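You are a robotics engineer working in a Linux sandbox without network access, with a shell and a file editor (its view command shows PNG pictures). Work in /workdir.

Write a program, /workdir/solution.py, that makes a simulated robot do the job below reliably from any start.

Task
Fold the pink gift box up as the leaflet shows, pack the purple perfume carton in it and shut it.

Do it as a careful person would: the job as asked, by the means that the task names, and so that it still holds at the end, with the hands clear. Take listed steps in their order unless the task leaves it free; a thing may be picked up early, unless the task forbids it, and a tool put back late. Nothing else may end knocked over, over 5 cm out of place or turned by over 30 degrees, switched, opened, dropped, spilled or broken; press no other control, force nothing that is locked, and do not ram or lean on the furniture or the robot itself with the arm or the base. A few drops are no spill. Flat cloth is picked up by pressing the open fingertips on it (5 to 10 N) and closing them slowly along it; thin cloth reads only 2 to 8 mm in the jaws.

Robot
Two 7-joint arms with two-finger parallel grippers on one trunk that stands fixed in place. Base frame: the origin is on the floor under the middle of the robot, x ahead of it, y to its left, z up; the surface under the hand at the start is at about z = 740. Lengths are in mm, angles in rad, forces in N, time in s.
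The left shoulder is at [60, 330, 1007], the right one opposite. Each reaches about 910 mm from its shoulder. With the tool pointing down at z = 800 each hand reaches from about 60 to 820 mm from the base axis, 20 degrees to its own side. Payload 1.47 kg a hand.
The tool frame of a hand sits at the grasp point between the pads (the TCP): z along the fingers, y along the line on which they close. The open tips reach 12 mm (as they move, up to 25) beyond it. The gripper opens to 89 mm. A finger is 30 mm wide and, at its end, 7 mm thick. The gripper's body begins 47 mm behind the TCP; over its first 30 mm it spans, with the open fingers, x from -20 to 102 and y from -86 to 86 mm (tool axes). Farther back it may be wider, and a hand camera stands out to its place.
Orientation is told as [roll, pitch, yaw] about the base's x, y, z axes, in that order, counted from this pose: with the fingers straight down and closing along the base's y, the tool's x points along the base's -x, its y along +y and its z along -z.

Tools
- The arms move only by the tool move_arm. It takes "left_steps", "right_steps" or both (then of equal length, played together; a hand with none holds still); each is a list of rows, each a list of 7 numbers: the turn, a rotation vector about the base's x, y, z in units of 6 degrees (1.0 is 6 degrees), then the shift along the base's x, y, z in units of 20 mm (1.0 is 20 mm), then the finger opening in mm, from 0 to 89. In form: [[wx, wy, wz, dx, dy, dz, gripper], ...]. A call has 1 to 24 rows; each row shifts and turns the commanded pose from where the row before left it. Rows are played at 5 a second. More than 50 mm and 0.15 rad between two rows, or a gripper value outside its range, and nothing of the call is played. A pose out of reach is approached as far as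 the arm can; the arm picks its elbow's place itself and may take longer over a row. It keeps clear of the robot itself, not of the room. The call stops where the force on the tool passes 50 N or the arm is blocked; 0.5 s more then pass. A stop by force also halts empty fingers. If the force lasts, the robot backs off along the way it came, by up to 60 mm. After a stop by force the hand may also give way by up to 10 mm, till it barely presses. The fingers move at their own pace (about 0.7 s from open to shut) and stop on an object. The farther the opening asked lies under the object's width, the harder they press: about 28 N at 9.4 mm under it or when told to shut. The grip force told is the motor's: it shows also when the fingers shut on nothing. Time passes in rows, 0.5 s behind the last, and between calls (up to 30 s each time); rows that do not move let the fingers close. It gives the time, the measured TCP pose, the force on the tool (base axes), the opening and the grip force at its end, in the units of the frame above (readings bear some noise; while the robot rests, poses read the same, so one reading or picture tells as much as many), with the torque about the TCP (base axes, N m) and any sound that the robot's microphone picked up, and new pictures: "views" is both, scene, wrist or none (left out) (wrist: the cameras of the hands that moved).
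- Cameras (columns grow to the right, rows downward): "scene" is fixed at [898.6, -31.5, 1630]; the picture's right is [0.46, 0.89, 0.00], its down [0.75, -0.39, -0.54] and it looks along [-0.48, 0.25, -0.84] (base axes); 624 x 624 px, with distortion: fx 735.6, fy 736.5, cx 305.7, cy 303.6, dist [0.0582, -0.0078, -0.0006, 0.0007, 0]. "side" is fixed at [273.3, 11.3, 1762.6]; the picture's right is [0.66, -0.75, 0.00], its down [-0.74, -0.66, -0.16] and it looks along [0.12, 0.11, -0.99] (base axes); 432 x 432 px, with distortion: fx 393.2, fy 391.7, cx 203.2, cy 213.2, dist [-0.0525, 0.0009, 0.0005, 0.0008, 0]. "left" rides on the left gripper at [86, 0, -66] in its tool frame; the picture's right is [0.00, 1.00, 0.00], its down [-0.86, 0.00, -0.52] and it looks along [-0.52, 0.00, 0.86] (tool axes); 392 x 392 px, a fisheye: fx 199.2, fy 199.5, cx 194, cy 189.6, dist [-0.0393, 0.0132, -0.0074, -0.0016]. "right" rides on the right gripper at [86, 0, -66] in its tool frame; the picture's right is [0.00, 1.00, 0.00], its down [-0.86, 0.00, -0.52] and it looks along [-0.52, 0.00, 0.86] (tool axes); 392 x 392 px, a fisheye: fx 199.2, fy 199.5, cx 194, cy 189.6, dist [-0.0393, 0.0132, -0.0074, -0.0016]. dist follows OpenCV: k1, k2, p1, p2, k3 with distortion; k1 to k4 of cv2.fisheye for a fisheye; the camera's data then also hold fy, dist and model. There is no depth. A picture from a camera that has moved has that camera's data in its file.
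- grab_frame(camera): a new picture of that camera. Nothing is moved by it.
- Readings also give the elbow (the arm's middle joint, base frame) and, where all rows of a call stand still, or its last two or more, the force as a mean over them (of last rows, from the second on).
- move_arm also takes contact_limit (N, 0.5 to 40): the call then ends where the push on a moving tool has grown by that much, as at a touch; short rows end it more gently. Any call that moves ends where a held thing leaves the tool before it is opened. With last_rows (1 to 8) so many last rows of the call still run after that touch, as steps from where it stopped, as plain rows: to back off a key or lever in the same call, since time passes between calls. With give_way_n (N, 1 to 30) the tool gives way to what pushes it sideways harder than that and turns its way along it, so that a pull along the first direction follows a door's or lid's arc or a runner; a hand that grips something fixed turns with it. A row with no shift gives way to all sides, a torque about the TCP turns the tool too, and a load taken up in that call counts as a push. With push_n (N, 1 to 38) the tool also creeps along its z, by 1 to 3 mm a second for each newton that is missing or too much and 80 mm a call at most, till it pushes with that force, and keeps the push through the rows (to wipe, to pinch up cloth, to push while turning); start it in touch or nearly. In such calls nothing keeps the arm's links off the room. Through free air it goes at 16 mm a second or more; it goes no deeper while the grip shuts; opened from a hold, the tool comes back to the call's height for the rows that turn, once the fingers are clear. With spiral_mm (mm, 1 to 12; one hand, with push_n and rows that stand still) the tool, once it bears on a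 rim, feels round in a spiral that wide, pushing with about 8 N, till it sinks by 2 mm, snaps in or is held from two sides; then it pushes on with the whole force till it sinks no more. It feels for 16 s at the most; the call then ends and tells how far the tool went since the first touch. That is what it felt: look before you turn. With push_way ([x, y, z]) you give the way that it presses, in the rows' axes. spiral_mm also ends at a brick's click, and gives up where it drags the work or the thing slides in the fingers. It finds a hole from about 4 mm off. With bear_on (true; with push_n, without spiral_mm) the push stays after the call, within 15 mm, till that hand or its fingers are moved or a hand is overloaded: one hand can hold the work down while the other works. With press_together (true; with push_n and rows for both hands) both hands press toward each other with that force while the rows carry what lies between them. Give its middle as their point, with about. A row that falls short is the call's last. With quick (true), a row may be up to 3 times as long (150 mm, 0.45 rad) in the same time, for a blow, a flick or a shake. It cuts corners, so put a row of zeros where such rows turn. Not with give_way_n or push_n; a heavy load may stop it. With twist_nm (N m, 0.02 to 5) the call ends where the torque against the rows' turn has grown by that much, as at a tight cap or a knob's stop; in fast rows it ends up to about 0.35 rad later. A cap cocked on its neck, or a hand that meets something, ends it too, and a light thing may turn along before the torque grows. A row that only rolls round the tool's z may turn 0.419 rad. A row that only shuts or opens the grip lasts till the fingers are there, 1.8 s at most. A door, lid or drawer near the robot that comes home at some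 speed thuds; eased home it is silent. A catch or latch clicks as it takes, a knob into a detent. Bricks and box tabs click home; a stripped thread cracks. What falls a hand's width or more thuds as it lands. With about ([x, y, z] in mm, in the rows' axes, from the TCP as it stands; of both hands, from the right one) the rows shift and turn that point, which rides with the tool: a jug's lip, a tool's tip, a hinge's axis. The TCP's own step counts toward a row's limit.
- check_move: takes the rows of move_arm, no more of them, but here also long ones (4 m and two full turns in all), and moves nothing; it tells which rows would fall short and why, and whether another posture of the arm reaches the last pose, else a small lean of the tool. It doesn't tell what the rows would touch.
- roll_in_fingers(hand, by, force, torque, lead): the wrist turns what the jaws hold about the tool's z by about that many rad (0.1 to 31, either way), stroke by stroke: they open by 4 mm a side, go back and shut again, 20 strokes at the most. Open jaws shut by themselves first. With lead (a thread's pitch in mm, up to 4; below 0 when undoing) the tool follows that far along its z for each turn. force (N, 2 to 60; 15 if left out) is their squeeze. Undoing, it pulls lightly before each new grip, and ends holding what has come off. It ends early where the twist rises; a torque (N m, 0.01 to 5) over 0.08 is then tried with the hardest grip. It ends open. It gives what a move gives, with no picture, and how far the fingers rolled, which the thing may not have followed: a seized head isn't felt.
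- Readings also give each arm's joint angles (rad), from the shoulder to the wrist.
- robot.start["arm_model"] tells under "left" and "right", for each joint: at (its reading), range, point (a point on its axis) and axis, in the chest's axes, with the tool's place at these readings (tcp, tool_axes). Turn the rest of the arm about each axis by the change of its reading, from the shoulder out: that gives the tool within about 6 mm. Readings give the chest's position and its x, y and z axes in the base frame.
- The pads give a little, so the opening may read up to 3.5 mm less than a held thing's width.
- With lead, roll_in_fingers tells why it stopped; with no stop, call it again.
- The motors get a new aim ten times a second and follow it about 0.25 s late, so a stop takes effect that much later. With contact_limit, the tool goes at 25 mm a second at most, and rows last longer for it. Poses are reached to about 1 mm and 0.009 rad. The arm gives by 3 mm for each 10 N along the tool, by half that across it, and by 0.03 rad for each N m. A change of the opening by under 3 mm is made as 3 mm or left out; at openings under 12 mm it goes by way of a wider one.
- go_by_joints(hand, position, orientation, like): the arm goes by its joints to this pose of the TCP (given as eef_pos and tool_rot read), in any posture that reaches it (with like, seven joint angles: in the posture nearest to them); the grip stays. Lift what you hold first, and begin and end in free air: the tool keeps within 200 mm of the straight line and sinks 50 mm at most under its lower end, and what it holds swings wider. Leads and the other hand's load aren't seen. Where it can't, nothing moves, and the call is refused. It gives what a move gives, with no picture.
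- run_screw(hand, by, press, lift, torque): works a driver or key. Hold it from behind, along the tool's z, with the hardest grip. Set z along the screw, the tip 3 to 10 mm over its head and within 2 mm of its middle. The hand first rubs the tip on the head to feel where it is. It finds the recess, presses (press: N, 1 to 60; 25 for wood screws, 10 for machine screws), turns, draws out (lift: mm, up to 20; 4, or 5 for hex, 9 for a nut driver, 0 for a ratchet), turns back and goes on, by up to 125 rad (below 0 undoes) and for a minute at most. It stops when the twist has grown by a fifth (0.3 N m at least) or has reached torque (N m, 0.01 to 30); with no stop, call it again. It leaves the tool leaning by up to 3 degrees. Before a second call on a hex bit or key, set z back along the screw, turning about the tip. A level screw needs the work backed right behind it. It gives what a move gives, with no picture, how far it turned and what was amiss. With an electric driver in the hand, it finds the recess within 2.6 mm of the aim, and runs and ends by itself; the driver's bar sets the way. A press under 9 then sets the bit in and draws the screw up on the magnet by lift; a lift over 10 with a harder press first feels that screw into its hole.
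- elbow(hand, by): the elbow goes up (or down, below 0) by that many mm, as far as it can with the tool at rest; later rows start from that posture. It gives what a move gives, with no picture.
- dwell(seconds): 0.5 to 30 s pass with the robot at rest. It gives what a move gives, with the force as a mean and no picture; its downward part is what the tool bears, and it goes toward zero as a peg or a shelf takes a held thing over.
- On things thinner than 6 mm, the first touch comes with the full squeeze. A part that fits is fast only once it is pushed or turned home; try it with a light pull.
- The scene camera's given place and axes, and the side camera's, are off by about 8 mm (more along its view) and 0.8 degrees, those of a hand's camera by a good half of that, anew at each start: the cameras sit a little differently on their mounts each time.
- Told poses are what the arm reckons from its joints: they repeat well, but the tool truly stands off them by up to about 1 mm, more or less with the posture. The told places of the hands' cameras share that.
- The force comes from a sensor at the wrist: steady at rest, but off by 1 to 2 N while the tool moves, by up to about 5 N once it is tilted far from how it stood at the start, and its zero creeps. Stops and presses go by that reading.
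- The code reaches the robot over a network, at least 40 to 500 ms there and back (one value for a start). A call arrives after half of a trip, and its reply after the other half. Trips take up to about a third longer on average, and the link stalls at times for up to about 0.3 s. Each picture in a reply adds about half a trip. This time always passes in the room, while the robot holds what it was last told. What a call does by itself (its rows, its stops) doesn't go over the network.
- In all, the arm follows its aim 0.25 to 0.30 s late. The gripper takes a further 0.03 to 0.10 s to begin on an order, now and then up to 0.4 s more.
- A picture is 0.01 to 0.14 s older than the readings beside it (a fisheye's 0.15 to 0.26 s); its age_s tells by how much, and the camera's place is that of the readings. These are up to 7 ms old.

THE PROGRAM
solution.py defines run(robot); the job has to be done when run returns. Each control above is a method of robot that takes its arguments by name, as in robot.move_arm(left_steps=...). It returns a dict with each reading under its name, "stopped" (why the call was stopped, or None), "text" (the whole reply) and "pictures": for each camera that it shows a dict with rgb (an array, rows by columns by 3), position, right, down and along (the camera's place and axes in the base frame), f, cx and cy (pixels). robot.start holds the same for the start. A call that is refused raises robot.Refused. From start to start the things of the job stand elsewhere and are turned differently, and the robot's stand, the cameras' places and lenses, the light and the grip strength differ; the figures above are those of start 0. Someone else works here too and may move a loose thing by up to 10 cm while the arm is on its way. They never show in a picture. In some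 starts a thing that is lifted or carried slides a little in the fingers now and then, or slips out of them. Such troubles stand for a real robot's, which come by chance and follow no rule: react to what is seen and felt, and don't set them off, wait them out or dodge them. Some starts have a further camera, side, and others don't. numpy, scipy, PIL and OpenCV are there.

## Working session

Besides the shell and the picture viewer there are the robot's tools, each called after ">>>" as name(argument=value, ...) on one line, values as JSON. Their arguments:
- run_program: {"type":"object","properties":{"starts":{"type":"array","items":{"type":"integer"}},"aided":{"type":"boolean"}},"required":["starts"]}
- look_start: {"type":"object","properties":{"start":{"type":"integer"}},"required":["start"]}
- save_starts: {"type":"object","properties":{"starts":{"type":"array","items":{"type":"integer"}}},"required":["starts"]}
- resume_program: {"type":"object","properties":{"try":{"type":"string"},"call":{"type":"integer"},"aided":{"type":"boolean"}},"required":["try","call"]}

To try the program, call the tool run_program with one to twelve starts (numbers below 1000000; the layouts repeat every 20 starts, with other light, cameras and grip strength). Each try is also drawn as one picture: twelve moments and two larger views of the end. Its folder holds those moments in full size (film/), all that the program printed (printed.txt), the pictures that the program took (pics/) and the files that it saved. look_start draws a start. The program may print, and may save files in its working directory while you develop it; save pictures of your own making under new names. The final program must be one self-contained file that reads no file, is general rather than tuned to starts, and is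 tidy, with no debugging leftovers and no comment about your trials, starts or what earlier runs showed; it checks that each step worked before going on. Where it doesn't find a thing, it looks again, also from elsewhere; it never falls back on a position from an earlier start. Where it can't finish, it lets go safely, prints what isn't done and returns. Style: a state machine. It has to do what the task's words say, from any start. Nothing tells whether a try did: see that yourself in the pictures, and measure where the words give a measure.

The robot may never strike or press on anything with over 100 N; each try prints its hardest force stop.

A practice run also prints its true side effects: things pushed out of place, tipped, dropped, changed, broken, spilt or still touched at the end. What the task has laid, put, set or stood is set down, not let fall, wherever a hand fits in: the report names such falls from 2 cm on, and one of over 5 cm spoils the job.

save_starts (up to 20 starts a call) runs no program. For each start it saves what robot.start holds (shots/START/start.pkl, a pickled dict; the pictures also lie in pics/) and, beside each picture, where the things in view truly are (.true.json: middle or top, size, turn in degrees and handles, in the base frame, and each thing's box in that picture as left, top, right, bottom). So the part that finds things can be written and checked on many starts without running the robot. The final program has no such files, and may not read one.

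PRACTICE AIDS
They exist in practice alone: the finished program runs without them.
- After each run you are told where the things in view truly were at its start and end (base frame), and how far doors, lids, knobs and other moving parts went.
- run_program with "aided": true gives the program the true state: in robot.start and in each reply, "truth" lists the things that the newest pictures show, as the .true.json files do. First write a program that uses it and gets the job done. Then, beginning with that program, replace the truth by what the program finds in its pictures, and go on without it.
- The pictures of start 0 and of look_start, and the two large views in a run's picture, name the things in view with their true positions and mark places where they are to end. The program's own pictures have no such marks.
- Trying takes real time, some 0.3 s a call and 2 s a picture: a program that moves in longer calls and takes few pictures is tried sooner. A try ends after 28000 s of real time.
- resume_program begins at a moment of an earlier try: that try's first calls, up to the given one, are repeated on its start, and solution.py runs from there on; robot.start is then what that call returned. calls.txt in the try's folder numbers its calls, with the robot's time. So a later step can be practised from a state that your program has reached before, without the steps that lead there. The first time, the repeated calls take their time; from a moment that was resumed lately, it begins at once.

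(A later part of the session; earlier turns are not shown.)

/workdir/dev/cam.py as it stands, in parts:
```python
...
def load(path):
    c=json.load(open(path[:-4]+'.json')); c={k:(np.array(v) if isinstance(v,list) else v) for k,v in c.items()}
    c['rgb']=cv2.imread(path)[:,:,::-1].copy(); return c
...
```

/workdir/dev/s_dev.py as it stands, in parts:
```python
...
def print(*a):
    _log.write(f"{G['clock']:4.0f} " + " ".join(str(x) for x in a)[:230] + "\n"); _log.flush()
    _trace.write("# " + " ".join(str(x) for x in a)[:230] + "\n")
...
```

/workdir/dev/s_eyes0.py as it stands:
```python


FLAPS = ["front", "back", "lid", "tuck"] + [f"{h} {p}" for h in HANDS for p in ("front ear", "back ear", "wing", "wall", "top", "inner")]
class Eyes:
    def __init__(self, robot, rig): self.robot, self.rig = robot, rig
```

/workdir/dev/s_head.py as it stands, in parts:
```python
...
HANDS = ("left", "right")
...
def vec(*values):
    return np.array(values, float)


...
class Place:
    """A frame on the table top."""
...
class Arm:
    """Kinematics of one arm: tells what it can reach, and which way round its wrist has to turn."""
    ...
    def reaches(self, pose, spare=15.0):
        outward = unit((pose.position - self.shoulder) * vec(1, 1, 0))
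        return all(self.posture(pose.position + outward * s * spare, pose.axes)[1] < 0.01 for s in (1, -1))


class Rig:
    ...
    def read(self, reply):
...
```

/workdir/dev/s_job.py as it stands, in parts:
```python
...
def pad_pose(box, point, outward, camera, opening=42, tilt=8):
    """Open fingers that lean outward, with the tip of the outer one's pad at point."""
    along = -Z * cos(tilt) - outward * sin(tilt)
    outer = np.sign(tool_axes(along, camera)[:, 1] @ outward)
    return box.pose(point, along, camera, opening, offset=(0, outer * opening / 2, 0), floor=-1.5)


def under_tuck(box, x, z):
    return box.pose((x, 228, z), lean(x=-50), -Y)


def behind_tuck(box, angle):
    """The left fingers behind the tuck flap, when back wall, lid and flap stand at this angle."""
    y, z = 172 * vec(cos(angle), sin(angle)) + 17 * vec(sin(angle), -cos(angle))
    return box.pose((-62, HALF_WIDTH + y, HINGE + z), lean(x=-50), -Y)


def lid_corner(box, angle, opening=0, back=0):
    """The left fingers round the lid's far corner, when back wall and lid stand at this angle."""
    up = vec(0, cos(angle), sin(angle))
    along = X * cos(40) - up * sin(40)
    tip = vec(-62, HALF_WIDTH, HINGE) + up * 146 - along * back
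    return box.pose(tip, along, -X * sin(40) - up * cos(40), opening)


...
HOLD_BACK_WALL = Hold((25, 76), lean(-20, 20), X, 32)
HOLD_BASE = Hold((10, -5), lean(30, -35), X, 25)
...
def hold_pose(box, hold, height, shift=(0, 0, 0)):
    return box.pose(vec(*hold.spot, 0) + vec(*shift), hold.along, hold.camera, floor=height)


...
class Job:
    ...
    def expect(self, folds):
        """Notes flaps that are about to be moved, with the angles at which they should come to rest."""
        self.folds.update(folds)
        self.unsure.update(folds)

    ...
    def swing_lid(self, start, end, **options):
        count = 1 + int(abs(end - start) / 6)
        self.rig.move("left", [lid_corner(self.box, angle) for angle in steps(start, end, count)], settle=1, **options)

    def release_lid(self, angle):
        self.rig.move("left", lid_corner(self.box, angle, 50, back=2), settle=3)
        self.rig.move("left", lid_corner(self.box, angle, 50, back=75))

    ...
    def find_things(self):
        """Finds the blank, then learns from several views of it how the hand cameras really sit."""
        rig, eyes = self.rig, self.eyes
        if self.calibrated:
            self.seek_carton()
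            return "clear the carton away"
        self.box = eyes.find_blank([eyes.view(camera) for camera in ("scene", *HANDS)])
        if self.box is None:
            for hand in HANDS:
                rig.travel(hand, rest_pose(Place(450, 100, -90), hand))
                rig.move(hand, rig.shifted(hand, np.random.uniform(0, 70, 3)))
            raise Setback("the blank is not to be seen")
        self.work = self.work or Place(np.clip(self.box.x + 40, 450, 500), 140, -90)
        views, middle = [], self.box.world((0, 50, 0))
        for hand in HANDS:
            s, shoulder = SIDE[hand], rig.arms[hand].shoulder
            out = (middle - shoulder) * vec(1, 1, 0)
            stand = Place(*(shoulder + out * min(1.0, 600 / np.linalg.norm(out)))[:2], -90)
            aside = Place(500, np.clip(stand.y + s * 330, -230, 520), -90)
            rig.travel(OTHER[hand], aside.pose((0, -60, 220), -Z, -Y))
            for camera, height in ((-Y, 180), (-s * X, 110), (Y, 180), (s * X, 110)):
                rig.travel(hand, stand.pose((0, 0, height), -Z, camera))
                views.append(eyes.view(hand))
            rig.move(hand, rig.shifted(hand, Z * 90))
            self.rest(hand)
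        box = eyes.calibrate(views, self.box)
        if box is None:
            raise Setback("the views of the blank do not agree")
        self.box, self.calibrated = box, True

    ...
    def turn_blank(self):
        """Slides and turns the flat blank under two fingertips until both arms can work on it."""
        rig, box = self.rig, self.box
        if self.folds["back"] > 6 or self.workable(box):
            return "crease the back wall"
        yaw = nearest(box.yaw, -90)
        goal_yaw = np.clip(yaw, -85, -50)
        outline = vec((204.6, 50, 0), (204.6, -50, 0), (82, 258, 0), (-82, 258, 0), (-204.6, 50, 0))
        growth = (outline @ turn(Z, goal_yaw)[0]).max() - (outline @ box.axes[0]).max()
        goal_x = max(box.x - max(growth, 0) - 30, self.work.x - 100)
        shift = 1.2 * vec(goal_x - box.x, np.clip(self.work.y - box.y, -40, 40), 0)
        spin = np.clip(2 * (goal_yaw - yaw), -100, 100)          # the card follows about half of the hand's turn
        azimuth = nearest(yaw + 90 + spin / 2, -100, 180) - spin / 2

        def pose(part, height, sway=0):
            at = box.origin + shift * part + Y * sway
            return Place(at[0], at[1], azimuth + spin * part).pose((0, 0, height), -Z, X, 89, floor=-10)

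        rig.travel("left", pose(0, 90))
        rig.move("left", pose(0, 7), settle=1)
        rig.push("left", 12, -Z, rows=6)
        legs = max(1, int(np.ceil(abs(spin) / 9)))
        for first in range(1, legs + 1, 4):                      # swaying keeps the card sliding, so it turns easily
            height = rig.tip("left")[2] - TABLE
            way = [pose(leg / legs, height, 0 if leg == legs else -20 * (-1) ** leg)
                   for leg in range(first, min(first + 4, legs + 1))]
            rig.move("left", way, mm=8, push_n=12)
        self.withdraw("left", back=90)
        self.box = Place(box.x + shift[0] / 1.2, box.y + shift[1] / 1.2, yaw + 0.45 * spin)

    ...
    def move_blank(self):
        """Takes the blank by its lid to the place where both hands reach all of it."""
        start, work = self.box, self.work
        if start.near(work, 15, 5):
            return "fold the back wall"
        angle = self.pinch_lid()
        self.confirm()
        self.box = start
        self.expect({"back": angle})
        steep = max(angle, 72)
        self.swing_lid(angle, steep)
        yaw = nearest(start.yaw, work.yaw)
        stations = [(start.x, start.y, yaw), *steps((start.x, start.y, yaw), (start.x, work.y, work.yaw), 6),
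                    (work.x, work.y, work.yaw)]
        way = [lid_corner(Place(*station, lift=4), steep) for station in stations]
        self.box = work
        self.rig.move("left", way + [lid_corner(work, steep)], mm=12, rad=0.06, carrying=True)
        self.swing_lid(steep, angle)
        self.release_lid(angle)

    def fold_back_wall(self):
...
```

```bash
cd /workdir && python3 - <<'E'
p='dev/s_job.py'; s=open(p).read()
s=s.replace('''        self.expect({"back": angle})
        steep = max(angle, 72)
''','''        steep, rest = max(angle, 72), max(angle, 66)
        self.expect({"back": rest})
''')
s=s.replace('''        self.swing_lid(steep, angle)
        self.release_lid(angle)
''','''        if angle < 60:                                           # the lid has to stand steeper to stay within reach
            self.swing_lid(steep, 125, loaded=True)
            steep = 125
        self.swing_lid(steep, rest)
        self.release_lid(rest)
''')
s=s.replace("np.clip(self.box.x + 40, 450, 500)","np.clip(self.box.x + 40, 450, 490)")
open(p,'w').write(s)
E
(python3 dev/dry.py 0 1 2 3 4 5 6 7 8 9 > /tmp/d1.txt 2>&1 &
python3 dev/dry.py 10 11 12 13 14 15 16 17 18 19 > /tmp/d2.txt 2>&1; wait); cat /tmp/d1.txt /tmp/d2.txt | grep -v "^Done" | cut -c1-170
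```

```text
0 [391.0, 222.0] -70.0 park(378,-266) move(450,140,-90) t=648 elbow -378 ['take_stock', 'rest']
     l:g/fold_ears/hold (np.float64(0.23), (-12, 13, 31, 142, 18, 22, -173))
     r:g/fold_ears (np.float64(0.92), (101, 116, -103, 144, 148, 135, -173))
     l:g/fold_ears/withdraw (np.float64(0.21), (-17, -9, 30, 137, 25, 50, -173))
     r:take_stock/rest/travel (np.float64(0.06), (104, 101, -99, 143, 129, 123, -173))
     l:g/fold_side/roll_in (np.float64(0.42), (98, 14, -81, 139, 22, 40, 173))
Not done: turn the blank, crease the back wall, raise the lid, move to the work place, fold the back wall, fold the front wall, fold the right ears, fold the left ears, f
1 [429.0, 80.0] 27.0 park(372,-239) turn(369,120,-18) turn(369,140,-47) turn(369,140,-50) turn(369,140,-50) turn(369,140,-50) t=165 elbow -368 ['take_stock', 'rest']
2 [455.0, 133.0] -44.0 park(473,-262) move(490,140,-90) t=627 elbow -392 ['g', 'find_things']
     l:g/find_things/rest (np.float64(0.06), (-2, -26, -1, 142, 0, 63, 173))
     l:g/fold_ears/hold (np.float64(0.1), (11, 12, 5, 133, 24, 32, 173))
     r:g/fold_ears (np.float64(0.06), (39, 2, 12, 147, 58, 4, 173))
     l:g/fold_ears/withdraw (np.float64(0.11), (29, -1, -17, 130, 18, 49, 173))
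     l:take_stock/rest/travel (np.float64(0.06), (0, -18, -3, 135, -1, 62, 173))
     l:g/fold_side/roll_in (np.float64(0.27), (65, 21, -50, 132, 28, 37, 173))
3 [475.0, 142.0] -97.0 park(490,-251) turn(445,140,-86) move(490,140,-90) t=639 elbow -345 ['take_stock', 'rest']
     l:g/find_things/rest (np.float64(0.08), (2, -21, -7, 138, -2, 62, 173))
     l:g/fold_ears/hold (np.float64(0.1), (11, 12, 6, 133, 24, 32, 173))
     r:g/fold_ears (np.float64(0.07), (39, 2, 12, 147, 58, 4, 173))
     l:g/fold_ears/withdraw (np.float64(0.11), (29, -1, -17, 130, 18, 49, 173))
     l:take_stock/rest/travel (np.float64(0.06), (0, -18, -4, 135, -1, 62, 173))
     l:g/fold_side/roll_in (np.float64(0.27), (65, 21, -50, 132, 28, 37, 173))
4 [444.0, 110.0] -45.0 park(484,-237) move(484,140,-90) t=627 elbow -397 ['g', 'find_things']
     l:g/find_things/rest (np.float64(0.07), (-6, -27, 6, 143, 3, 64, 173))
     l:g/fold_ears/hold (np.float64(0.1), (9, 11, 8, 134, 24, 31, 173))
     r:g/fold_ears (np.float64(0.07), (37, 1, 14, 148, 59, 4, 173))
     l:g/fold_ears/withdraw (np.float64(0.12), (26, -2, -14, 131, 18, 49, 173))
     l:take_stock/rest/travel (np.float64(0.06), (0, -19, -3, 136, -1, 62, 173))
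     l:g/fold_side/roll_in (np.float64(0.3), (67, 21, -52, 133, 28, 36, 173))
5 [432.0, 45.0] -81.0 park(472,-262) move(472,140,-90) t=654 elbow -458 ['take_stock', 'rest']
     r:g/raise_lid/hold (np.float64(0.03), (173, -43, -122, 146, 33, -44, 67))
     l:g/fold_ears/hold (np.float64(0.1), (4, 9, 13, 137, 23, 30, 173))
     r:g/fold_ears (np.float64(0.08), (36, 0, 17, 149, 60, 3, 173))
     l:g/fold_ears/withdraw (np.float64(0.13), (21, -4, -8, 133, 18, 48, 173))
     l:g/fold_side/roll_in (np.float64(0.34), (72, 20, -55, 135, 28, 36, 173))
     l:take_stock/rest/travel (np.float64(0.04), (-3, -21, -1, 138, 0, 62, 173))
6 [421.0, 216.0] -59.0 park(461,-266) move(461,140,-90) t=639 elbow -350 ['g', 'fold_ears']
     l:g/fold_ears/hold (np.float64(0.21), (-15, 16, 34, 140, 13, 22, -173))
     r:g/fold_ears (np.float64(1.06), (99, 116, -104, 142, 149, 135, -173))
     l:g/fold_ears/withdraw (np.float64(0.2), (-25, -7, 37, 135, 25, 50, -173))
     r:take_stock/rest/travel (np.float64(0.06), (103, 102, -99, 141, 130, 123, -173))
     l:g/fold_side/roll_in (np.float64(0.37), (83, 16, -66, 137, 25, 38, 173))
     l:take_stock/rest/travel (np.float64(0.03), (-5, -24, 0, 140, 0, 63, 173))
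7 [462.0, 150.0] -96.0 park(490,-267) turn(432,140,-86) move(490,140,-90) t=641 elbow -347 ['take_stock', 'rest']
     l:g/find_things/rest (np.float64(0.06), (1, -24, -7, 140, -3, 63, 173))
     l:g/fold_ears/hold (np.float64(0.1), (11, 12, 6, 133, 24, 32, 173))
     r:g/fold_ears (np.float64(0.07), (39, 2, 12, 147, 58, 4, 173))
     l:g/fold_ears/withdraw (np.float64(0.11), (29, -1, -17, 130, 18, 49, 173))
     l:take_stock/rest/travel (np.float64(0.06), (0, -18, -4, 135, -1, 62, 173))
     l:g/fold_side/roll_in (np.float64(0.27), (65, 21, -50, 132, 28, 37, 173))
8 [437.0, 188.0] -82.0 park(477,-238) move(477,140,-90) t=618 elbow -345 ['g', 'fold_side']
     l:g/fold_ears/hold (np.float64(0.1), (6, 10, 11, 136, 24, 31, 173))
     r:g/fold_ears (np.float64(0.07), (37, 1, 16, 149, 59, 4, 173))
     l:g/fold_ears/withdraw (np.float64(0.12), (23, -3, -11, 132, 18, 49, 173))
     l:take_stock/rest/travel (np.float64(0.02), (-6, -20, 1, 138, 0, 62, 173))
     l:g/fold_side/roll_in (np.float64(0.33), (-3, -20, -1, 138, 0, 62, 173))
9 [402.0, 72.0] -122.0 turn(370,112,-89) move(450,140,-90) t=658 elbow -401 ['g', 'find_things']
     l:g/turn_blank/travel (np.float64(0.04), (47, 3, -10, 135, 0, 41, -173))
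     l:g/turn_blank (np.float64(0.03), (37, 15, 0, 137, 0, 27, -173))
     l:g/fold_ears/hold (np.float64(0.23), (-12, 13, 31, 142, 18, 22, -173))
     r:g/fold_ears (np.float64(0.92), (101, 116, -103, 144, 148, 135, -173))
     l:g/fold_ears/withdraw (np.float64(0.21), (-17, -9, 30, 137, 25, 50, -173))
     r:take_stock/rest/travel (np.float64(0.06), (104, 101, -99, 143, 129, 123, -173))
     l:g/fold_side/roll_in (np.float64(0.42), (98, 14, -82, 139, 22, 40, 173))
     r:g/fold_side/roll_in (np.float64(0.02), (19, 19, 19, 126, 35, 23, -173))
10 [386.0, 130.0] -98.0 park(412,-270) move(450,140,-90) t=635 elbow -369 ['g', 'raise_lid']
     l:g/find_things/rest (np.float64(0.04), (-5, -27, 2, 143, 1, 64, 173))
     l:g/fold_ears/hold (np.float64(0.23), (-12, 13, 31, 142, 18, 22, -173))
     r:g/fold_ears (np.float64(0.93), (101, 116, -103, 144, 148, 135, -173))
     l:g/fold_ears/withdraw (np.float64(0.21), (-17, -9, 30, 137, 25, 50, -173))
     r:take_stock/rest/travel (np.float64(0.06), (104, 101, -99, 143, 129, 123, -173))
     l:g/fold_side/roll_in (np.float64(0.42), (99, 15, -82, 139, 24, 41, 173))
11 [413.0, -12.0] -79.0 move(453,140,-90) t=638 elbow -478 ['g', 'find_things']
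     l:g/fold_ears/hold (np.float64(0.23), (-13, 14, 32, 141, 17, 22, -173))
     r:g/fold_ears (np.float64(0.98), (100, 116, -103, 144, 149, 135, -173))
     l:g/fold_ears/withdraw (np.float64(0.2), (-19, -9, 32, 136, 25, 50, -173))
     r:take_stock/rest/travel (np.float64(0.06), (104, 101, -99, 142, 129, 123, -173))
     l:g/fold_side/roll_in (np.float64(0.4), (94, 18, -77, 138, 28, 40, 173))
     l:take_stock/rest/travel (np.float64(0.03), (-5, -25, 0, 142, 0, 63, 173))
12 [496.0, 246.0] -108.0 park(490,-263) turn(466,206,-87) turn(433,166,-85) move(490,140,-90) t=660 elbow -333 ['g', 'fold_side']
     l:g/turn_blank (np.float64(0.12), (93, 52, -75, 133, 68, 56, 173))
     l:g/turn_blank/withdraw (np.float64(0.14), (102, 62, -97, 130, 64, 77, 173))
     l:take_stock/rest/travel (np.float64(0.06), (0, -18, -3, 135, -1, 62, 173))
     l:g/fold_ears/hold (np.float64(0.1), (11, 12, 6, 133, 24, 32, 173))
     r:g/fold_ears (np.float64(0.07), (39, 2, 12, 147, 58, 4, 173))
     l:g/fold_ears/withdraw (np.float64(0.11), (29, -1, -17, 130, 18, 49, 173))
     l:g/fold_side/roll_in (np.float64(0.27), (65, 21, -50, 132, 28, 37, 173))
13 [494.0, 101.0] -73.0 park(490,-247) move(490,140,-90) t=654 elbow -406 ['g', 'find_things']
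     l:take_stock/rest/travel (np.float64(0.06), (0, -18, -4, 135, -1, 62, 173))
     l:g/fold_ears/hold (np.float64(0.1), (11, 12, 6, 133, 24, 32, 173))
     r:g/fold_ears (np.float64(0.07), (39, 2, 12, 147, 58, 4, 173))
     l:g/fold_ears/withdraw (np.float64(0.11), (29, -1, -17, 130, 18, 49, 173))
     l:g/fold_side/roll_in (np.float64(0.27), (65, 21, -50, 132, 28, 37, 173))
14 [479.0, 66.0] -34.0 park(460,-237) move(490,140,-90) t=658 elbow -413 ['g', 'find_things']
     l:g/fold_ears/hold (np.float64(0.1), (11, 12, 6, 133, 24, 32, 173))
     r:g/fold_ears (np.float64(0.07), (39, 2, 12, 147, 58, 4, 173))
     l:g/fold_ears/withdraw (np.float64(0.11), (29, -1, -17, 130, 18, 49, 173))
     l:take_stock/rest/travel (np.float64(0.06), (0, -18, -4, 135, -1, 62, 173))
     l:g/fold_side/roll_in (np.float64(0.27), (65, 21, -50, 132, 28, 37, 173))
15 [364.0, -49.0] -97.0 move(450,140,-90) t=644 elbow -481 ['take_stock', 'rest']
     r:g/raise_lid/hold (np.float64(0.03), (33, -44, 19, 179, 81, 15, 15))
     r:take_stock/rest/travel (np.float64(0.16), (104, 101, -99, 143, 129, 123, -173))
     l:g/fold_ears/hold (np.float64(0.23), (-12, 13, 31, 142, 18, 22, -173))
     r:g/fold_ears (np.float64(0.92), (101, 116, -103, 144, 148, 135, -173))
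     l:g/fold_ears/withdraw (np.float64(0.21), (-17, -9, 30, 137, 25, 50, -173))
     l:g/fold_side/roll_in (np.float64(0.42), (98, 15, -82, 139, 24, 41, 173))
16 [376.0, 27.0] -46.0 move(450,140,-90) t=659 elbow -432 ['g', 'find_things']
     l:g/fold_ears/hold (np.float64(0.23), (-12, 13, 31, 142, 18, 22, -173))
     r:g/fold_ears (np.float64(0.93), (101, 116, -103, 144, 148, 135, -173))
     l:g/fold_ears/withdraw (np.float64(0.21), (-17, -9, 30, 137, 25, 50, -173))
     r:take_stock/rest/travel (np.float64(0.06), (104, 101, -99, 143, 129, 123, -173))
     l:g/fold_side/roll_in (np.float64(0.42), (98, 14, -81, 139, 22, 40, 173))
17 [527.0, 14.0] -68.0 move(490,140,-90) t=643 elbow -455 ['g', 'find_things']
     l:g/fold_ears/hold (np.float64(0.1), (11, 12, 6, 133, 24, 32, 173))
     r:g/fold_ears (np.float64(0.06), (39, 2, 12, 147, 58, 4, 173))
     l:g/fold_ears/withdraw (np.float64(0.11), (29, -1, -17, 130, 18, 49, 173))
     l:take_stock/rest/travel (np.float64(0.06), (0, -18, -4, 135, -1, 62, 173))
     l:g/fold_side/roll_in (np.float64(0.27), (65, 21, -50, 132, 28, 37, 173))
18 [392.0, 183.0] -118.0 park(450,-269) turn(362,143,-88) move(450,140,-90) t=650 elbow -385 ['g', 'find_things']
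     l:g/turn_blank (np.float64(0.43), (124, 73, -86, 145, 82, 74, 173))
     l:g/turn_blank/push (np.float64(0.08), (21, 6, 2, 151, 0, 22, 173))
     l:g/turn_blank/withdraw (np.float64(0.41), (121, 91, -108, 141, 76, 102, 173))
     l:take_stock/rest/travel (np.float64(0.23), (-3, -26, -2, 143, -1, 63, 173))
     l:g/fold_ears/hold (np.float64(0.23), (-12, 13, 31, 142, 18, 22, -173))
     r:g/fold_ears (np.float64(0.92), (101, 116, -103, 144, 148, 135, -173))
     l:g/fold_ears/withdraw (np.float64(0.21), (-17, -9, 30, 137, 25, 50, -173))
     r:take_stock/rest/travel (np.float64(0.06), (104, 101, -99, 143, 129, 123, -173))
     l:g/fold_side/roll_in (np.float64(0.42), (98, 15, -82, 139, 23, 40, 173))
     r:g/fold_side/roll_in (np.float64(0.02), (19, 19, 19, 126, 35, 23, -173))
19 [475.0, 153.0] -106.0 park(490,-241) turn(445,140,-87) move(490,140,-90) t=645 elbow -344 ['take_stock', 'rest']
     l:g/find_things/rest (np.float64(0.06), (3, -21, -9, 138, -4, 62, 173))
     l:g/fold_ears/hold (np.float64(0.1), (11, 12, 6, 133, 24, 32, 173))
     r:g/fold_ears (np.float64(0.07), (39, 2, 12, 147, 58, 4, 173))
     l:g/fold_ears/withdraw (np.float64(0.11), (29, -1, -17, 130, 18, 49, 173))
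     l:take_stock/rest/travel (np.float64(0.06), (0, -18, -4, 135, -1, 62, 173))
     l:g/fold_side/roll_in (np.float64(0.27), (65, 21, -50, 132, 28, 37, 173))
```

```bash
cd /workdir && cat > dev/t_work.py <<'E'
import sys, pickle, os
import numpy as np
os.chdir('/tmp')
exec(''.join(open('/workdir/dev/'+f).read() for f in ('s_head.py','s_eyes0.py','s_job.py')))
st=pickle.load(open('/workdir/shots/0/start.pkl','rb'))
A={h:Arm(st['arm_model'][h],vec(0,0,1007)) for h in HANDS}
def fails(box):
    L=dict(h=hold_pose(box, HOLD_BACK_WALL, 6), U=under_tuck(box, -160, 120), u=under_tuck(box, -105, 6),
                b=behind_tuck(box, 40), B=behind_tuck(box, 118), c=lid_corner(box, 48, 60, back=4), C=lid_corner(box, 48, 60, back=70))
    R=dict(p=pad_pose(box, (30, -114, 0), -Y, X), H=hold_pose(box, HOLD_BASE, 6))
    return ''.join(k for k,p in L.items() if not A['left'].reaches(p))+''.join(k for k,p in R.items() if not A['right'].reaches(p))
y=float(sys.argv[1])
print('y',y,'yaw:',[-120,-105,-90,-75,-60,-45,-30])
for x in (360,390,420,450,480,510):
    print(x,' '.join(f"{fails(Place(x,y,a)) or '.':6}" for a in (-120,-105,-90,-75,-60,-45,-30)))
E
(python3 dev/t_work.py 140 > /tmp/a1 & python3 dev/t_work.py 60 > /tmp/a2; wait); cat /tmp/a1 /tmp/a2; grep -n "def work\|WORK\|500" dev/n.py dev/m.py | head
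```

```text
y 140.0 yaw: [-120, -105, -90, -75, -60, -45, -30]
360 C      .      .      .      B      B      B     
390 UcC    C      .      .      .      B      B     
420 UucC   C      .      .      .      B      .     
450 UucC   UcC    C      .      .      .      .     
480 UubcC  UucC   C      .      .      .      .     
510 UubcC  UucC   cC     .      .      .      .     
y 60.0 yaw: [-120, -105, -90, -75, -60, -45, -30]
360 C      .      .      .      B      .      UB    
390 UcC    C      .      .      .      .      U     
420 UucC   C      .      .      .      .      .     
450 UucC   cC     .      .      .      .      .     
480 UubcC  UucC   C      .      .      .      .     
510 UubcC  UucC   cC     .      .      .      .     
dev/n.py:26:def deepen(g, to=(500, 140)):
```

```bash
cd /workdir && python3 - <<'E'
p='dev/s_job.py'; s=open(p).read()
s=s.replace("goal_yaw = np.clip(yaw, -85, -50)","goal_yaw = np.clip(yaw, -85, -68)")
s=s.replace("- 30, self.work.x - 100)","- 30, self.work.x - 80)")
s=s.replace("lid_corner(box, 48, 60, back=70))\n        right","lid_corner(box, 48, 60, back=20))\n        right")
open(p,'w').write(s)
E
dev/build s_eyes0.py
```

```text
(no output)
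```

>>> run_program(starts=[3,0,1,12], aided=true)

```text
start 3: the program ran to its end; ended at 1035 s after 629 calls; force stops 0; side effects: none; picture: runs/063_start3/film.png
truly, at the start (base frame, mm): pink gift box middle [475.0, 142.0, 741.0], turned -97.0 degrees; purple perfume carton middle [557.0, -112.0, 758.0], turned 21.0 degrees; pink gift box inside top [479.0, 142.0, 743.0], turned -97.0 degrees; pink gift box right inner wall middle [452.0, -36.0, 741.0], turned to 0.0 degrees (shut 90.0, open 0.0); pink gift box right wall top middle [456.0, -7.0, 741.0], turned to 0.0 degrees (shut 90.0, open 0.0); pink gift box right back ear middle [539.0, 19.0, 741.0], turned to 0.0 degrees (shut 90.0, open 0.0); pink gift box right outer wall middle [460.0, 23.0, 741.0], turned to -0.0 degrees (shut 90.0, open 0.0); pink gift box right lid wing middle [622.0, 21.0, 741.0], turned to 0.0 degrees (shut 90.0, open 0.0); pink gift box right front ear middle [382.0, 40.0, 741.0], turned to -0.0 degrees (shut 90.0, open 0.0); pink gift box left front ear middle [411.0, 265.0, 741.0], turned to -0.0 degrees (shut 90.0, open 0.0); pink gift box front wall middle [396.0, 152.0, 741.0], turned to 0.0 degrees (shut 90.0, open 0.0); pink gift box left outer wall middle [491.0, 261.0, 741.0], turned to -0.0 degrees (shut 90.0, open 0.0); pink gift box back wall middle [555.0, 132.0, 741.0], turned to -0.0 degrees (shut 90.0, open 0.0); pink gift box left wall top middle [494.0, 291.0, 741.0], turned to 0.0 degrees (shut 90.0, open 0.0); pink gift box left inner wall middle [498.0, 320.0, 741.0], turned to 0.0 degrees (shut 90.0, open 0.0); pink gift box lid middle [633.0, 122.0, 741.0], turned to -0.0 degrees (shut 90.0, open 0.0)
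truly, at the end (base frame, mm): pink gift box middle [469.0, 385.0, 741.0], turned 5.0 degrees; purple perfume carton middle [481.0, 408.0, 761.0], turned -173.0 degrees; pink gift box tuck flap middle [474.0, 334.0, 860.0], turned to 34.7 degrees (shut 90.0, open 0.0); pink gift box lid middle [468.0, 397.0, 827.0], turned to 51.5 degrees (shut 90.0, open 0.0); pink gift box left lid wing middle [388.0, 378.0, 812.0], turned to 92.4 degrees (shut 90.0, open 0.0); pink gift box right lid wing middle [551.0, 392.0, 812.0], turned to 89.7 degrees (shut 90.0, open 0.0); pink gift box left wall top middle [379.0, 377.0, 794.0], turned to 93.4 degrees (shut 90.0, open 0.0); pink gift box front wall middle [474.0, 331.0, 768.0], turned to 90.4 degrees (shut 90.0, open 0.0); pink gift box right wall top middle [559.0, 393.0, 794.0], turned to 92.5 degrees (shut 90.0, open 0.0); pink gift box left front ear middle [382.0, 347.0, 766.0], turned to 89.5 degrees (shut 90.0, open 0.0); pink gift box left inner wall middle [383.0, 377.0, 768.0], turned to 85.8 degrees (shut 90.0, open 0.0); pink gift box back wall middle [465.0, 439.0, 768.0], turned to 90.3 degrees (shut 90.0, open 0.0); pink gift box left outer wall middle [376.0, 377.0, 768.0], turned to 89.5 degrees (shut 90.0, open 0.0); pink gift box right front ear middle [562.0, 363.0, 766.0], turned to 89.5 degrees (shut 90.0, open 0.0); pink gift box right inner wall middle [555.0, 393.0, 768.0], turned to 86.7 degrees (shut 90.0, open 0.0); pink gift box right outer wall middle [563.0, 393.0, 768.0], turned to 89.5 degrees (shut 90.0, open 0.0)
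truly, parts that move: pink gift box right inner wall turns from 90 (shut) to 0 (open) degrees: 0 at the start, 0 to 108.4 on the way, 86.7 at the end; pink gift box right wall top turns from 90 (shut) to 0 (open) degrees: 0 at the start, -0.5 to 98.3 on the way, 92.5 at the end; pink gift box right back ear turns from 90 (shut) to 0 (open) degrees: 0 at the start, -68 to 161.7 on the way, 89.5 at the end; pink gift box right outer wall turns from 90 (shut) to 0 (open) degrees: -0 at the start, -0 to 90.5 on the way, 89.5 at the end; pink gift box right lid wing turns from 90 (shut) to 0 (open) degrees: 0 at the start, 0 to 172 on the way, 89.7 at the end; pink gift box right front ear turns from 90 (shut) to 0 (open) degrees: -0 at the start, -78.9 to 163.6 on the way, 89.5 at the end; pink gift box left front ear turns from 90 (shut) to 0 (open) degrees: -0 at the start, -78.9 to 166.1 on the way, 89.5 at the end; pink gift box front wall turns from 90 (shut) to 0 (open) degrees: 0 at the start, 0 to 161.7 on the way, 90.4 at the end

start 0: the program ran to its end; ended at 301 s after 148 calls; force stops 0; side effects: none; picture: runs/063_start0/film.png
truly, at the start (base frame, mm): pink gift box middle [391.0, 222.0, 741.0], turned -70.0 degrees; purple perfume carton middle [378.0, -50.0, 758.0], turned -135.0 degrees; pink gift box inside top [395.0, 223.0, 743.0], turned -70.0 degrees; pink gift box left back ear middle [425.0, 356.0, 741.0], turned to 0.0 degrees (shut 90.0, open 0.0); pink gift box left inner wall middle [328.0, 390.0, 741.0], turned to 0.0 degrees (shut 90.0, open 0.0); pink gift box left lid wing middle [506.0, 373.0, 741.0], turned to 0.0 degrees (shut 90.0, open 0.0); pink gift box left wall top middle [339.0, 362.0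, 741.0], turned to 0.0 degrees (shut 90.0, open 0.0); pink gift box right inner wall middle [454.0, 54.0, 741.0], turned to 0.0 degrees (shut 90.0, open 0.0); pink gift box left outer wall middle [349.0, 334.0, 741.0], turned to -0.0 degrees (shut 90.0, open 0.0); pink gift box right wall top middle [444.0, 81.0, 741.0], turned to 0.0 degrees (shut 90.0, open 0.0); pink gift box right outer wall middle [433.0, 109.0, 741.0], turned to -0.0 degrees (shut 90.0, open 0.0); pink gift box right front ear middle [357.0, 88.0, 741.0], turned to -0.0 degrees (shut 90.0, open 0.0); pink gift box right back ear middle [505.0, 143.0, 741.0], turned to 0.0 degrees (shut 90.0, open 0.0); pink gift box left front ear middle [277.0, 300.0, 741.0], turned to -0.0 degrees (shut 90.0, open 0.0); pink gift box lid middle [540.0, 278.0, 741.0], turned to -0.0 degrees (shut 90.0, open 0.0); pink gift box back wall middle [467.0, 250.0, 741.0], turned to -0.0 degrees (shut 90.0, open 0.0)
truly, at the end (base frame, mm): pink gift box middle [437.0, 141.0, 741.0], turned -88.0 degrees; purple perfume carton middle [378.0, -265.0, 758.0], turned -135.0 degrees; pink gift box inside top [441.0, 141.0, 743.0], turned -88.0 degrees; pink gift box left lid wing middle [488.0, 244.0, 848.0], turned to -0.1 degrees (shut 90.0, open 0.0); pink gift box tuck flap middle [491.0, 143.0, 922.0], turned to -0.2 degrees (shut 90.0, open 0.0); pink gift box right lid wing middle [494.0, 42.0, 848.0], turned to 0.1 degrees (shut 90.0, open 0.0); pink gift box lid middle [491.0, 143.0, 847.0], turned to -0.1 degrees (shut 90.0, open 0.0); pink gift box right inner wall middle [443.0, -38.0, 742.0], turned to -0.0 degrees (shut 90.0, open 0.0); pink gift box right wall top middle [442.0, -9.0, 742.0], turned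 to 0.0 degrees (shut 90.0, open 0.0); pink gift box left back ear middle [501.0, 253.0, 767.0], turned to -32.5 degrees (shut 90.0, open 0.0); pink gift box left inner wall middle [432.0, 320.0, 742.0], turned to 0.0 degrees (shut 90.0, open 0.0); pink gift box left wall top middle [433.0, 291.0, 742.0], turned to 0.0 degrees (shut 90.0, open 0.0); pink gift box right front ear middle [362.0, 25.0, 742.0], turned to 0.3 degrees (shut 90.0, open 0.0); pink gift box right outer wall middle [441.0, 21.0, 742.0], turned to 0.3 degrees (shut 90.0, open 0.0); pink gift box right back ear middle [507.0, 33.0, 767.0], turned to -32.5 degrees (shut 90.0, open 0.0); pink gift box left outer wall middle [434.0, 261.0, 742.0], turned to 0.5 degrees (shut 90.0, open 0.0)
truly, parts that move: pink gift box left back ear turns from 90 (shut) to 0 (open) degrees: 0 at the start, -66.4 to 0.2 on the way, -32.5 at the end; pink gift box left inner wall turns from 90 (shut) to 0 (open) degrees: 0 at the start, 0 to 0 on the way, 0 at the end; pink gift box left lid wing turns from 90 (shut) to 0 (open) degrees: 0 at the start, -0.7 to 0.1 on the way, -0.1 at the end; pink gift box left wall top turns from 90 (shut) to 0 (open) degrees: 0 at the start, 0 to 0 on the way, 0 at the end; pink gift box right inner wall turns from 90 (shut) to 0 (open) degrees: 0 at the start, 0 to 0 on the way, -0 at the end; pink gift box left outer wall turns from 90 (shut) to 0 (open) degrees: -0 at the start, -0 to 4.1 on the way, 0.5 at the end; pink gift box right wall top turns from 90 (shut) to 0 (open) degrees: 0 at the start, 0 to 0 on the way, 0 at the end; pink gift box right outer wall turns from 90 (shut) to 0 (open) degrees: -0 at the start, -0 to 4.4 on the way, 0.3 at the end

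start 1: the program ran to its end; ended at 315 s after 178 calls; force stops 0; side effects: pressed on wall shower with the arm or base; picture: runs/063_start1/film.png
truly, at the start (base frame, mm): pink gift box middle [429.0, 80.0, 741.0], turned 27.0 degrees; purple perfume carton middle [372.0, -173.0, 758.0], turned 172.0 degrees; pink gift box inside top [427.0, 83.0, 743.0], turned 27.0 degrees; pink gift box back wall middle [392.0, 152.0, 741.0], turned to -0.0 degrees (shut 90.0, open 0.0); pink gift box right back ear middle [494.0, 202.0, 741.0], turned to 0.0 degrees (shut 90.0, open 0.0); pink gift box lid middle [356.0, 222.0, 741.0], turned to -0.0 degrees (shut 90.0, open 0.0); pink gift box right lid wing middle [446.0, 269.0, 741.0], turned to 0.0 degrees (shut 90.0, open 0.0); pink gift box right outer wall middle [536.0, 134.0, 741.0], turned to -0.0 degrees (shut 90.0, open 0.0); pink gift box right wall top middle [562.0, 148.0, 741.0], turned to 0.0 degrees (shut 90.0, open 0.0); pink gift box front wall middle [465.0, 8.0, 741.0], turned to 0.0 degrees (shut 90.0, open 0.0); pink gift box left front ear middle [364.0, -42.0, 741.0], turned to -0.0 degrees (shut 90.0, open 0.0); pink gift box left back ear middle [292.0, 98.0, 741.0], turned to 0.0 degrees (shut 90.0, open 0.0); pink gift box right inner wall middle [588.0, 161.0, 741.0], turned to 0.0 degrees (shut 90.0, open 0.0); gift box leaflet middle [738.0, 8.0, 873.0], turned -108.0 degrees; pink gift box tuck flap middle [322.0, 289.0, 741.0], turned to -0.0 degrees (shut 90.0, open 0.0); pink gift box left lid wing middle [265.0, 176.0, 741.0], turned to 0.0 degrees (shut 90.0, open 0.0)
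truly, at the end (base frame, mm): pink gift box middle [470.0, 139.0, 741.0], turned -90.0 degrees; purple perfume carton middle [372.0, -239.0, 758.0], turned 172.0 degrees; pink gift box inside top [474.0, 139.0, 743.0], turned -90.0 degrees; pink gift box left lid wing middle [523.0, 240.0, 848.0], turned to -0.5 degrees (shut 90.0, open 0.0); pink gift box tuck flap middle [522.0, 139.0, 922.0], turned to -0.4 degrees (shut 90.0, open 0.0); pink gift box right lid wing middle [522.0, 38.0, 848.0], turned to 0.1 degrees (shut 90.0, open 0.0); pink gift box lid middle [522.0, 139.0, 847.0], turned to -1.4 degrees (shut 90.0, open 0.0); pink gift box right inner wall middle [469.0, -40.0, 742.0], turned to 0.0 degrees (shut 90.0, open 0.0); pink gift box left back ear middle [536.0, 249.0, 767.0], turned to -32.0 degrees (shut 90.0, open 0.0); pink gift box left inner wall middle [471.0, 319.0, 743.0], turned to -0.0 degrees (shut 90.0, open 0.0); pink gift box left wall top middle [470.0, 289.0, 742.0], turned to 0.0 degrees (shut 90.0, open 0.0); pink gift box left outer wall middle [470.0, 259.0, 742.0], turned to 0.7 degrees (shut 90.0, open 0.0); pink gift box right wall top middle [469.0, -10.0, 742.0], turned to 0.1 degrees (shut 90.0, open 0.0); pink gift box left front ear middle [391.0, 253.0, 742.0], turned to 0.8 degrees (shut 90.0, open 0.0); pink gift box right outer wall middle [469.0, 19.0, 742.0], turned to 0.1 degrees (shut 90.0, open 0.0); pink gift box right front ear middle [390.0, 26.0, 742.0], turned to 0.1 degrees (shut 90.0, open 0.0)
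truly, parts that move: pink gift box back wall turns from 90 (shut) to 0 (open) degrees: -0 at the start, -0 to 160 on the way, 91.6 at the end; pink gift box right back ear turns from 90 (shut) to 0 (open) degrees: 0 at the start, -66.6 to 0.4 on the way, -32 at the end; pink gift box lid turns from 90 (shut) to 0 (open) degrees: -0 at the start, -9.8 to 11.4 on the way, -1.4 at the end; pink gift box right lid wing turns from 90 (shut) to 0 (open) degrees: 0 at the start, 0 to 0.1 on the way, 0.1 at the end; pink gift box right outer wall turns from 90 (shut) to 0 (open) degrees: -0 at the start, -0 to 3.8 on the way, 0.1 at the end; pink gift box right wall top turns from 90 (shut) to 0 (open) degrees: 0 at the start, 0 to 0.1 on the way, 0.1 at the end; pink gift box front wall turns from 90 (shut) to 0 (open) degrees: 0 at the start, 0 to 8.9 on the way, 0.8 at the end; pink gift box left front ear turns from 90 (shut) to 0 (open) degrees: -0 at the start, -0 to 0.8 on the way, 0.8 at the end

start 12: the program ran to its end; ended at 845 s after 522 calls; force stops 1, the hardest at 54 N; side effects: none; picture: runs/063_start12/film.png
truly, at the start (base frame, mm): pink gift box middle [496.0, 246.0, 741.0], turned -108.0 degrees; purple perfume carton middle [542.0, -98.0, 758.0], turned 39.0 degrees; pink gift box inside top [499.0, 245.0, 743.0], turned -108.0 degrees; pink gift box left inner wall middle [551.0, 416.0, 741.0], turned to 0.0 degrees (shut 90.0, open 0.0); pink gift box left wall top middle [542.0, 389.0, 741.0], turned to 0.0 degrees (shut 90.0, open 0.0); pink gift box left front ear middle [455.0, 378.0, 741.0], turned to -0.0 degrees (shut 90.0, open 0.0); pink gift box left outer wall middle [533.0, 360.0, 741.0], turned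 to -0.0 degrees (shut 90.0, open 0.0); pink gift box right lid wing middle [617.0, 100.0, 741.0], turned to 0.0 degrees (shut 90.0, open 0.0); pink gift box right back ear middle [536.0, 114.0, 741.0], turned to 0.0 degrees (shut 90.0, open 0.0); pink gift box right inner wall middle [440.0, 76.0, 741.0], turned to 0.0 degrees (shut 90.0, open 0.0); pink gift box left back ear middle [606.0, 330.0, 741.0], turned to 0.0 degrees (shut 90.0, open 0.0); pink gift box right wall top middle [449.0, 103.0, 741.0], turned to 0.0 degrees (shut 90.0, open 0.0); pink gift box right outer wall middle [459.0, 132.0, 741.0], turned to -0.0 degrees (shut 90.0, open 0.0); pink gift box front wall middle [419.0, 271.0, 741.0], turned to 0.0 degrees (shut 90.0, open 0.0); pink gift box back wall middle [572.0, 221.0, 741.0], turned to -0.0 degrees (shut 90.0, open 0.0); pink gift box left lid wing middle [679.0, 293.0, 741.0], turned to 0.0 degrees (shut 90.0, open 0.0)
truly, at the end (base frame, mm): pink gift box middle [469.0, 145.0, 741.0], turned -94.0 degrees; purple perfume carton middle [463.0, 146.0, 761.0], turned 86.0 degrees; pink gift box inside top [473.0, 144.0, 743.0], turned -94.0 degrees; pink gift box right lid wing middle [506.0, 60.0, 850.0], turned to 90.1 degrees (shut 90.0, open 0.0); pink gift box left lid wing middle [517.0, 223.0, 850.0], turned to 92.5 degrees (shut 90.0, open 0.0); pink gift box right wall top middle [463.0, 55.0, 794.0], turned to 92.6 degrees (shut 90.0, open 0.0); pink gift box left wall top middle [475.0, 235.0, 794.0], turned to 93.5 degrees (shut 90.0, open 0.0); pink gift box right outer wall middle [463.0, 51.0, 768.0], turned to 89.5 degrees (shut 90.0, open 0.0); pink gift box left outer wall middle [475.0, 238.0, 768.0], turned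 to 89.5 degrees (shut 90.0, open 0.0); pink gift box left front ear middle [445.0, 237.0, 767.0], turned to 89.5 degrees (shut 90.0, open 0.0); pink gift box tuck flap middle [526.0, 141.0, 917.0], turned to 42.8 degrees (shut 90.0, open 0.0); pink gift box right inner wall middle [464.0, 59.0, 768.0], turned to 86.6 degrees (shut 90.0, open 0.0); pink gift box right front ear middle [433.0, 57.0, 767.0], turned to 89.5 degrees (shut 90.0, open 0.0); pink gift box left inner wall middle [475.0, 231.0, 768.0], turned to 85.7 degrees (shut 90.0, open 0.0); pink gift box right back ear middle [493.0, 53.0, 766.0], turned to 89.5 degrees (shut 90.0, open 0.0); pink gift box left back ear middle [505.0, 233.0, 766.0], turned to 89.5 degrees (shut 90.0, open 0.0)
truly, parts that move: pink gift box left inner wall turns from 90 (shut) to 0 (open) degrees: 0 at the start, 0 to 103.1 on the way, 85.7 at the end; pink gift box left wall top turns from 90 (shut) to 0 (open) degrees: 0 at the start, -0.3 to 95 on the way, 93.5 at the end; pink gift box left front ear turns from 90 (shut) to 0 (open) degrees: -0 at the start, -78.9 to 163.5 on the way, 89.5 at the end; pink gift box left outer wall turns from 90 (shut) to 0 (open) degrees: -0 at the start, -0 to 89.9 on the way, 89.5 at the end; pink gift box right lid wing turns from 90 (shut) to 0 (open) degrees: 0 at the start, 0 to 172 on the way, 90.1 at the end; pink gift box right back ear turns from 90 (shut) to 0 (open) degrees: 0 at the start, -65.6 to 161.1 on the way, 89.5 at the end; pink gift box right inner wall turns from 90 (shut) to 0 (open) degrees: 0 at the start, 0 to 100 on the way, 86.6 at the end; pink gift box left back ear turns from 90 (shut) to 0 (open) degrees: 0 at the start, -65.6 to 162.6 on the way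, 89.5 at the end
```

```bash
cd /workdir; cat runs/063_start3/log.txt | cut -c1-150
```

```text
   0 == find the things c0 real 0
  37    look c30 (475,142,-97) d[0. 0.] 
  37    carton (557.0, -112.0, 758.0) 21.0 0
  37 == clear the carton away c32 real 37
  59    look c49 (475,142,-97) d[0. 0.] 
  59    carton (491.0, -250.0, 758.0) 21.0 0
  59 == turn the blank c51 real 61
  76    stop: stopped in row 2 (left hand): the held thing left the tool; the commanded pose is now the measured one
  86    look c63 (453,134,-90) d[7. 8.] 
  86 == crease the back wall c63 real 89
  98    look c69 (453,134,-90) d[0. 0.] 
 133    look c88 (449,139,-90) d[-5. -4.] back=11
 133 == raise the lid c88 real 141
 143    look c94 (449,139,-90) d[0. 0.] 
 166    look c108 (444,133,-90) d[ 6. -5.] back=51
 166 == move to the work place c108 real 178
 174    look c113 (443,133,-90) d[-0. -1.] 
 190    look c124 (487,140,-90) d[-0. -3.] back=66
 190 == fold the back wall c124 real 211
 196    look c129 (478,140,-90) d[-0. -9.] back=60 lid=5
 234    look c150 (496,141,-90) d[-1.  9.] back=90 Lbe=-33 Rbe=-33
 234 == fold the front wall c150 real 281
 240    look c155 (496,141,-90) d[0. 0.] lid=-1
 263    look c172 (510,141,-87) d[ 0. 11.] front=28 back=85 Lbe=-24 Rbe=-26
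 263 fold the front wall: the box has moved
 274    look c181 (508,142,-87) d[-1. -2.] 
 281    look c187 (508,142,-87) d[0. 0.] front=11 back=81
 281 fold the front wall: the finger is not under the front wall
 286    look c193 (505,143,-87) d[-1. -3.] 
 292    look c198 (505,143,-87) d[0. 0.] 
 315    look c213 (513,141,-85) d[2. 5.] front=34 Lbe=-20 Rbe=-20
 336    look c226 (511,142,-84) d[-1. -2.] front=92 Lfe=-40 Rfe=-40
 336 == fold the right ears c226 real 417
 350    look c232 (511,142,-84) d[0. 0.] front=89
 392    look c247 (510,142,-84) d[-0. -1.] Rfe=86 Rbe=84
 392 == fold the left ears c247 real 478
 400    look c253 (510,142,-84) d[0. 0.] front=81
 427    look c268 (508,140,-84) d[ 2. -2.] Lfe=87 Lbe=84
 427 == fold the left side c268 real 521
 438    look c274 (508,141,-84) d[-1.  0.] 
 472    look c295 (508,140,-84) d[ 1. -0.] front=88 LC=25
 489    stop: stopped in row 6 (left hand): the held thing left the tool; the commanded pose is now the measured one
 496    look c308 (509,140,-84) d[0. 1.] LA=40
 544    heard: click, click
 554    look c341 (507,142,-83) d[-2. -2.] Lfe=89 Lbe=89 LA=90 LB=95 LC=85
 554 == fold the right side c341 real 711
 563    look c347 (507,142,-83) d[0. 0.] back=88
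 586    look c363 (507,143,-83) d[-1.  0.] RC=25
 608    look c376 (507,143,-83) d[0. 0.] RA=40
 642    stop: stopped in row 5 (right hand): the held thing left the tool; the commanded pose is now the measured one
 655    heard: click, click
 663    look c407 (504,139,-83) d[ 4. -3.] Rfe=90 Rbe=90 RA=90 RB=93 RC=87
 663 == fold the right wing c407 real 884
 670    look c413 (504,140,-83) d[-1.  0.] 
 702    look c428 (504,140,-83) d[0. 0.] Rw=93
 702 == fold the left wing c428 real 964
 712    look c434 (505,139,-83) d[1. 1.] 
 738    look c448 (505,139,-83) d[0. 0.] Lw=93 Rw=90
 738 == fold the tuck flap c448 real 1033
 748    look c454 (505,140,-83) d[-1.  0.] 
 772    look c468 (505,140,-83) d[0. 0.] lid=-29 tuck=45
 772 == pack the carton c468 real 1098
 787    look c481 (505,140,-83) d[0. 0.] 
 800    look c489 (506,141,-83) d[-1.  1.] 
 800    carton (500.0, 140.0, 761.0) 97.0 0
 800 == shut the lid c491 real 1133
 844    stop: stopped in row 10 (left hand): the held thing left the tool; the commanded pose is now the measured one
 848    look c514 (455,322,0) d[-186.  -29.] tilt 6 lid=8 tuck=-7
 892    look c543 (473,346,-1) d[18. 24.] lid=49 tuck=34
 944    look c572 (471,365,1) d[-2. 19.] tuck=20
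 990    look c602 (470,369,2) d[-1.  4.] tuck=32
1035 Not done: shut the lid.
```

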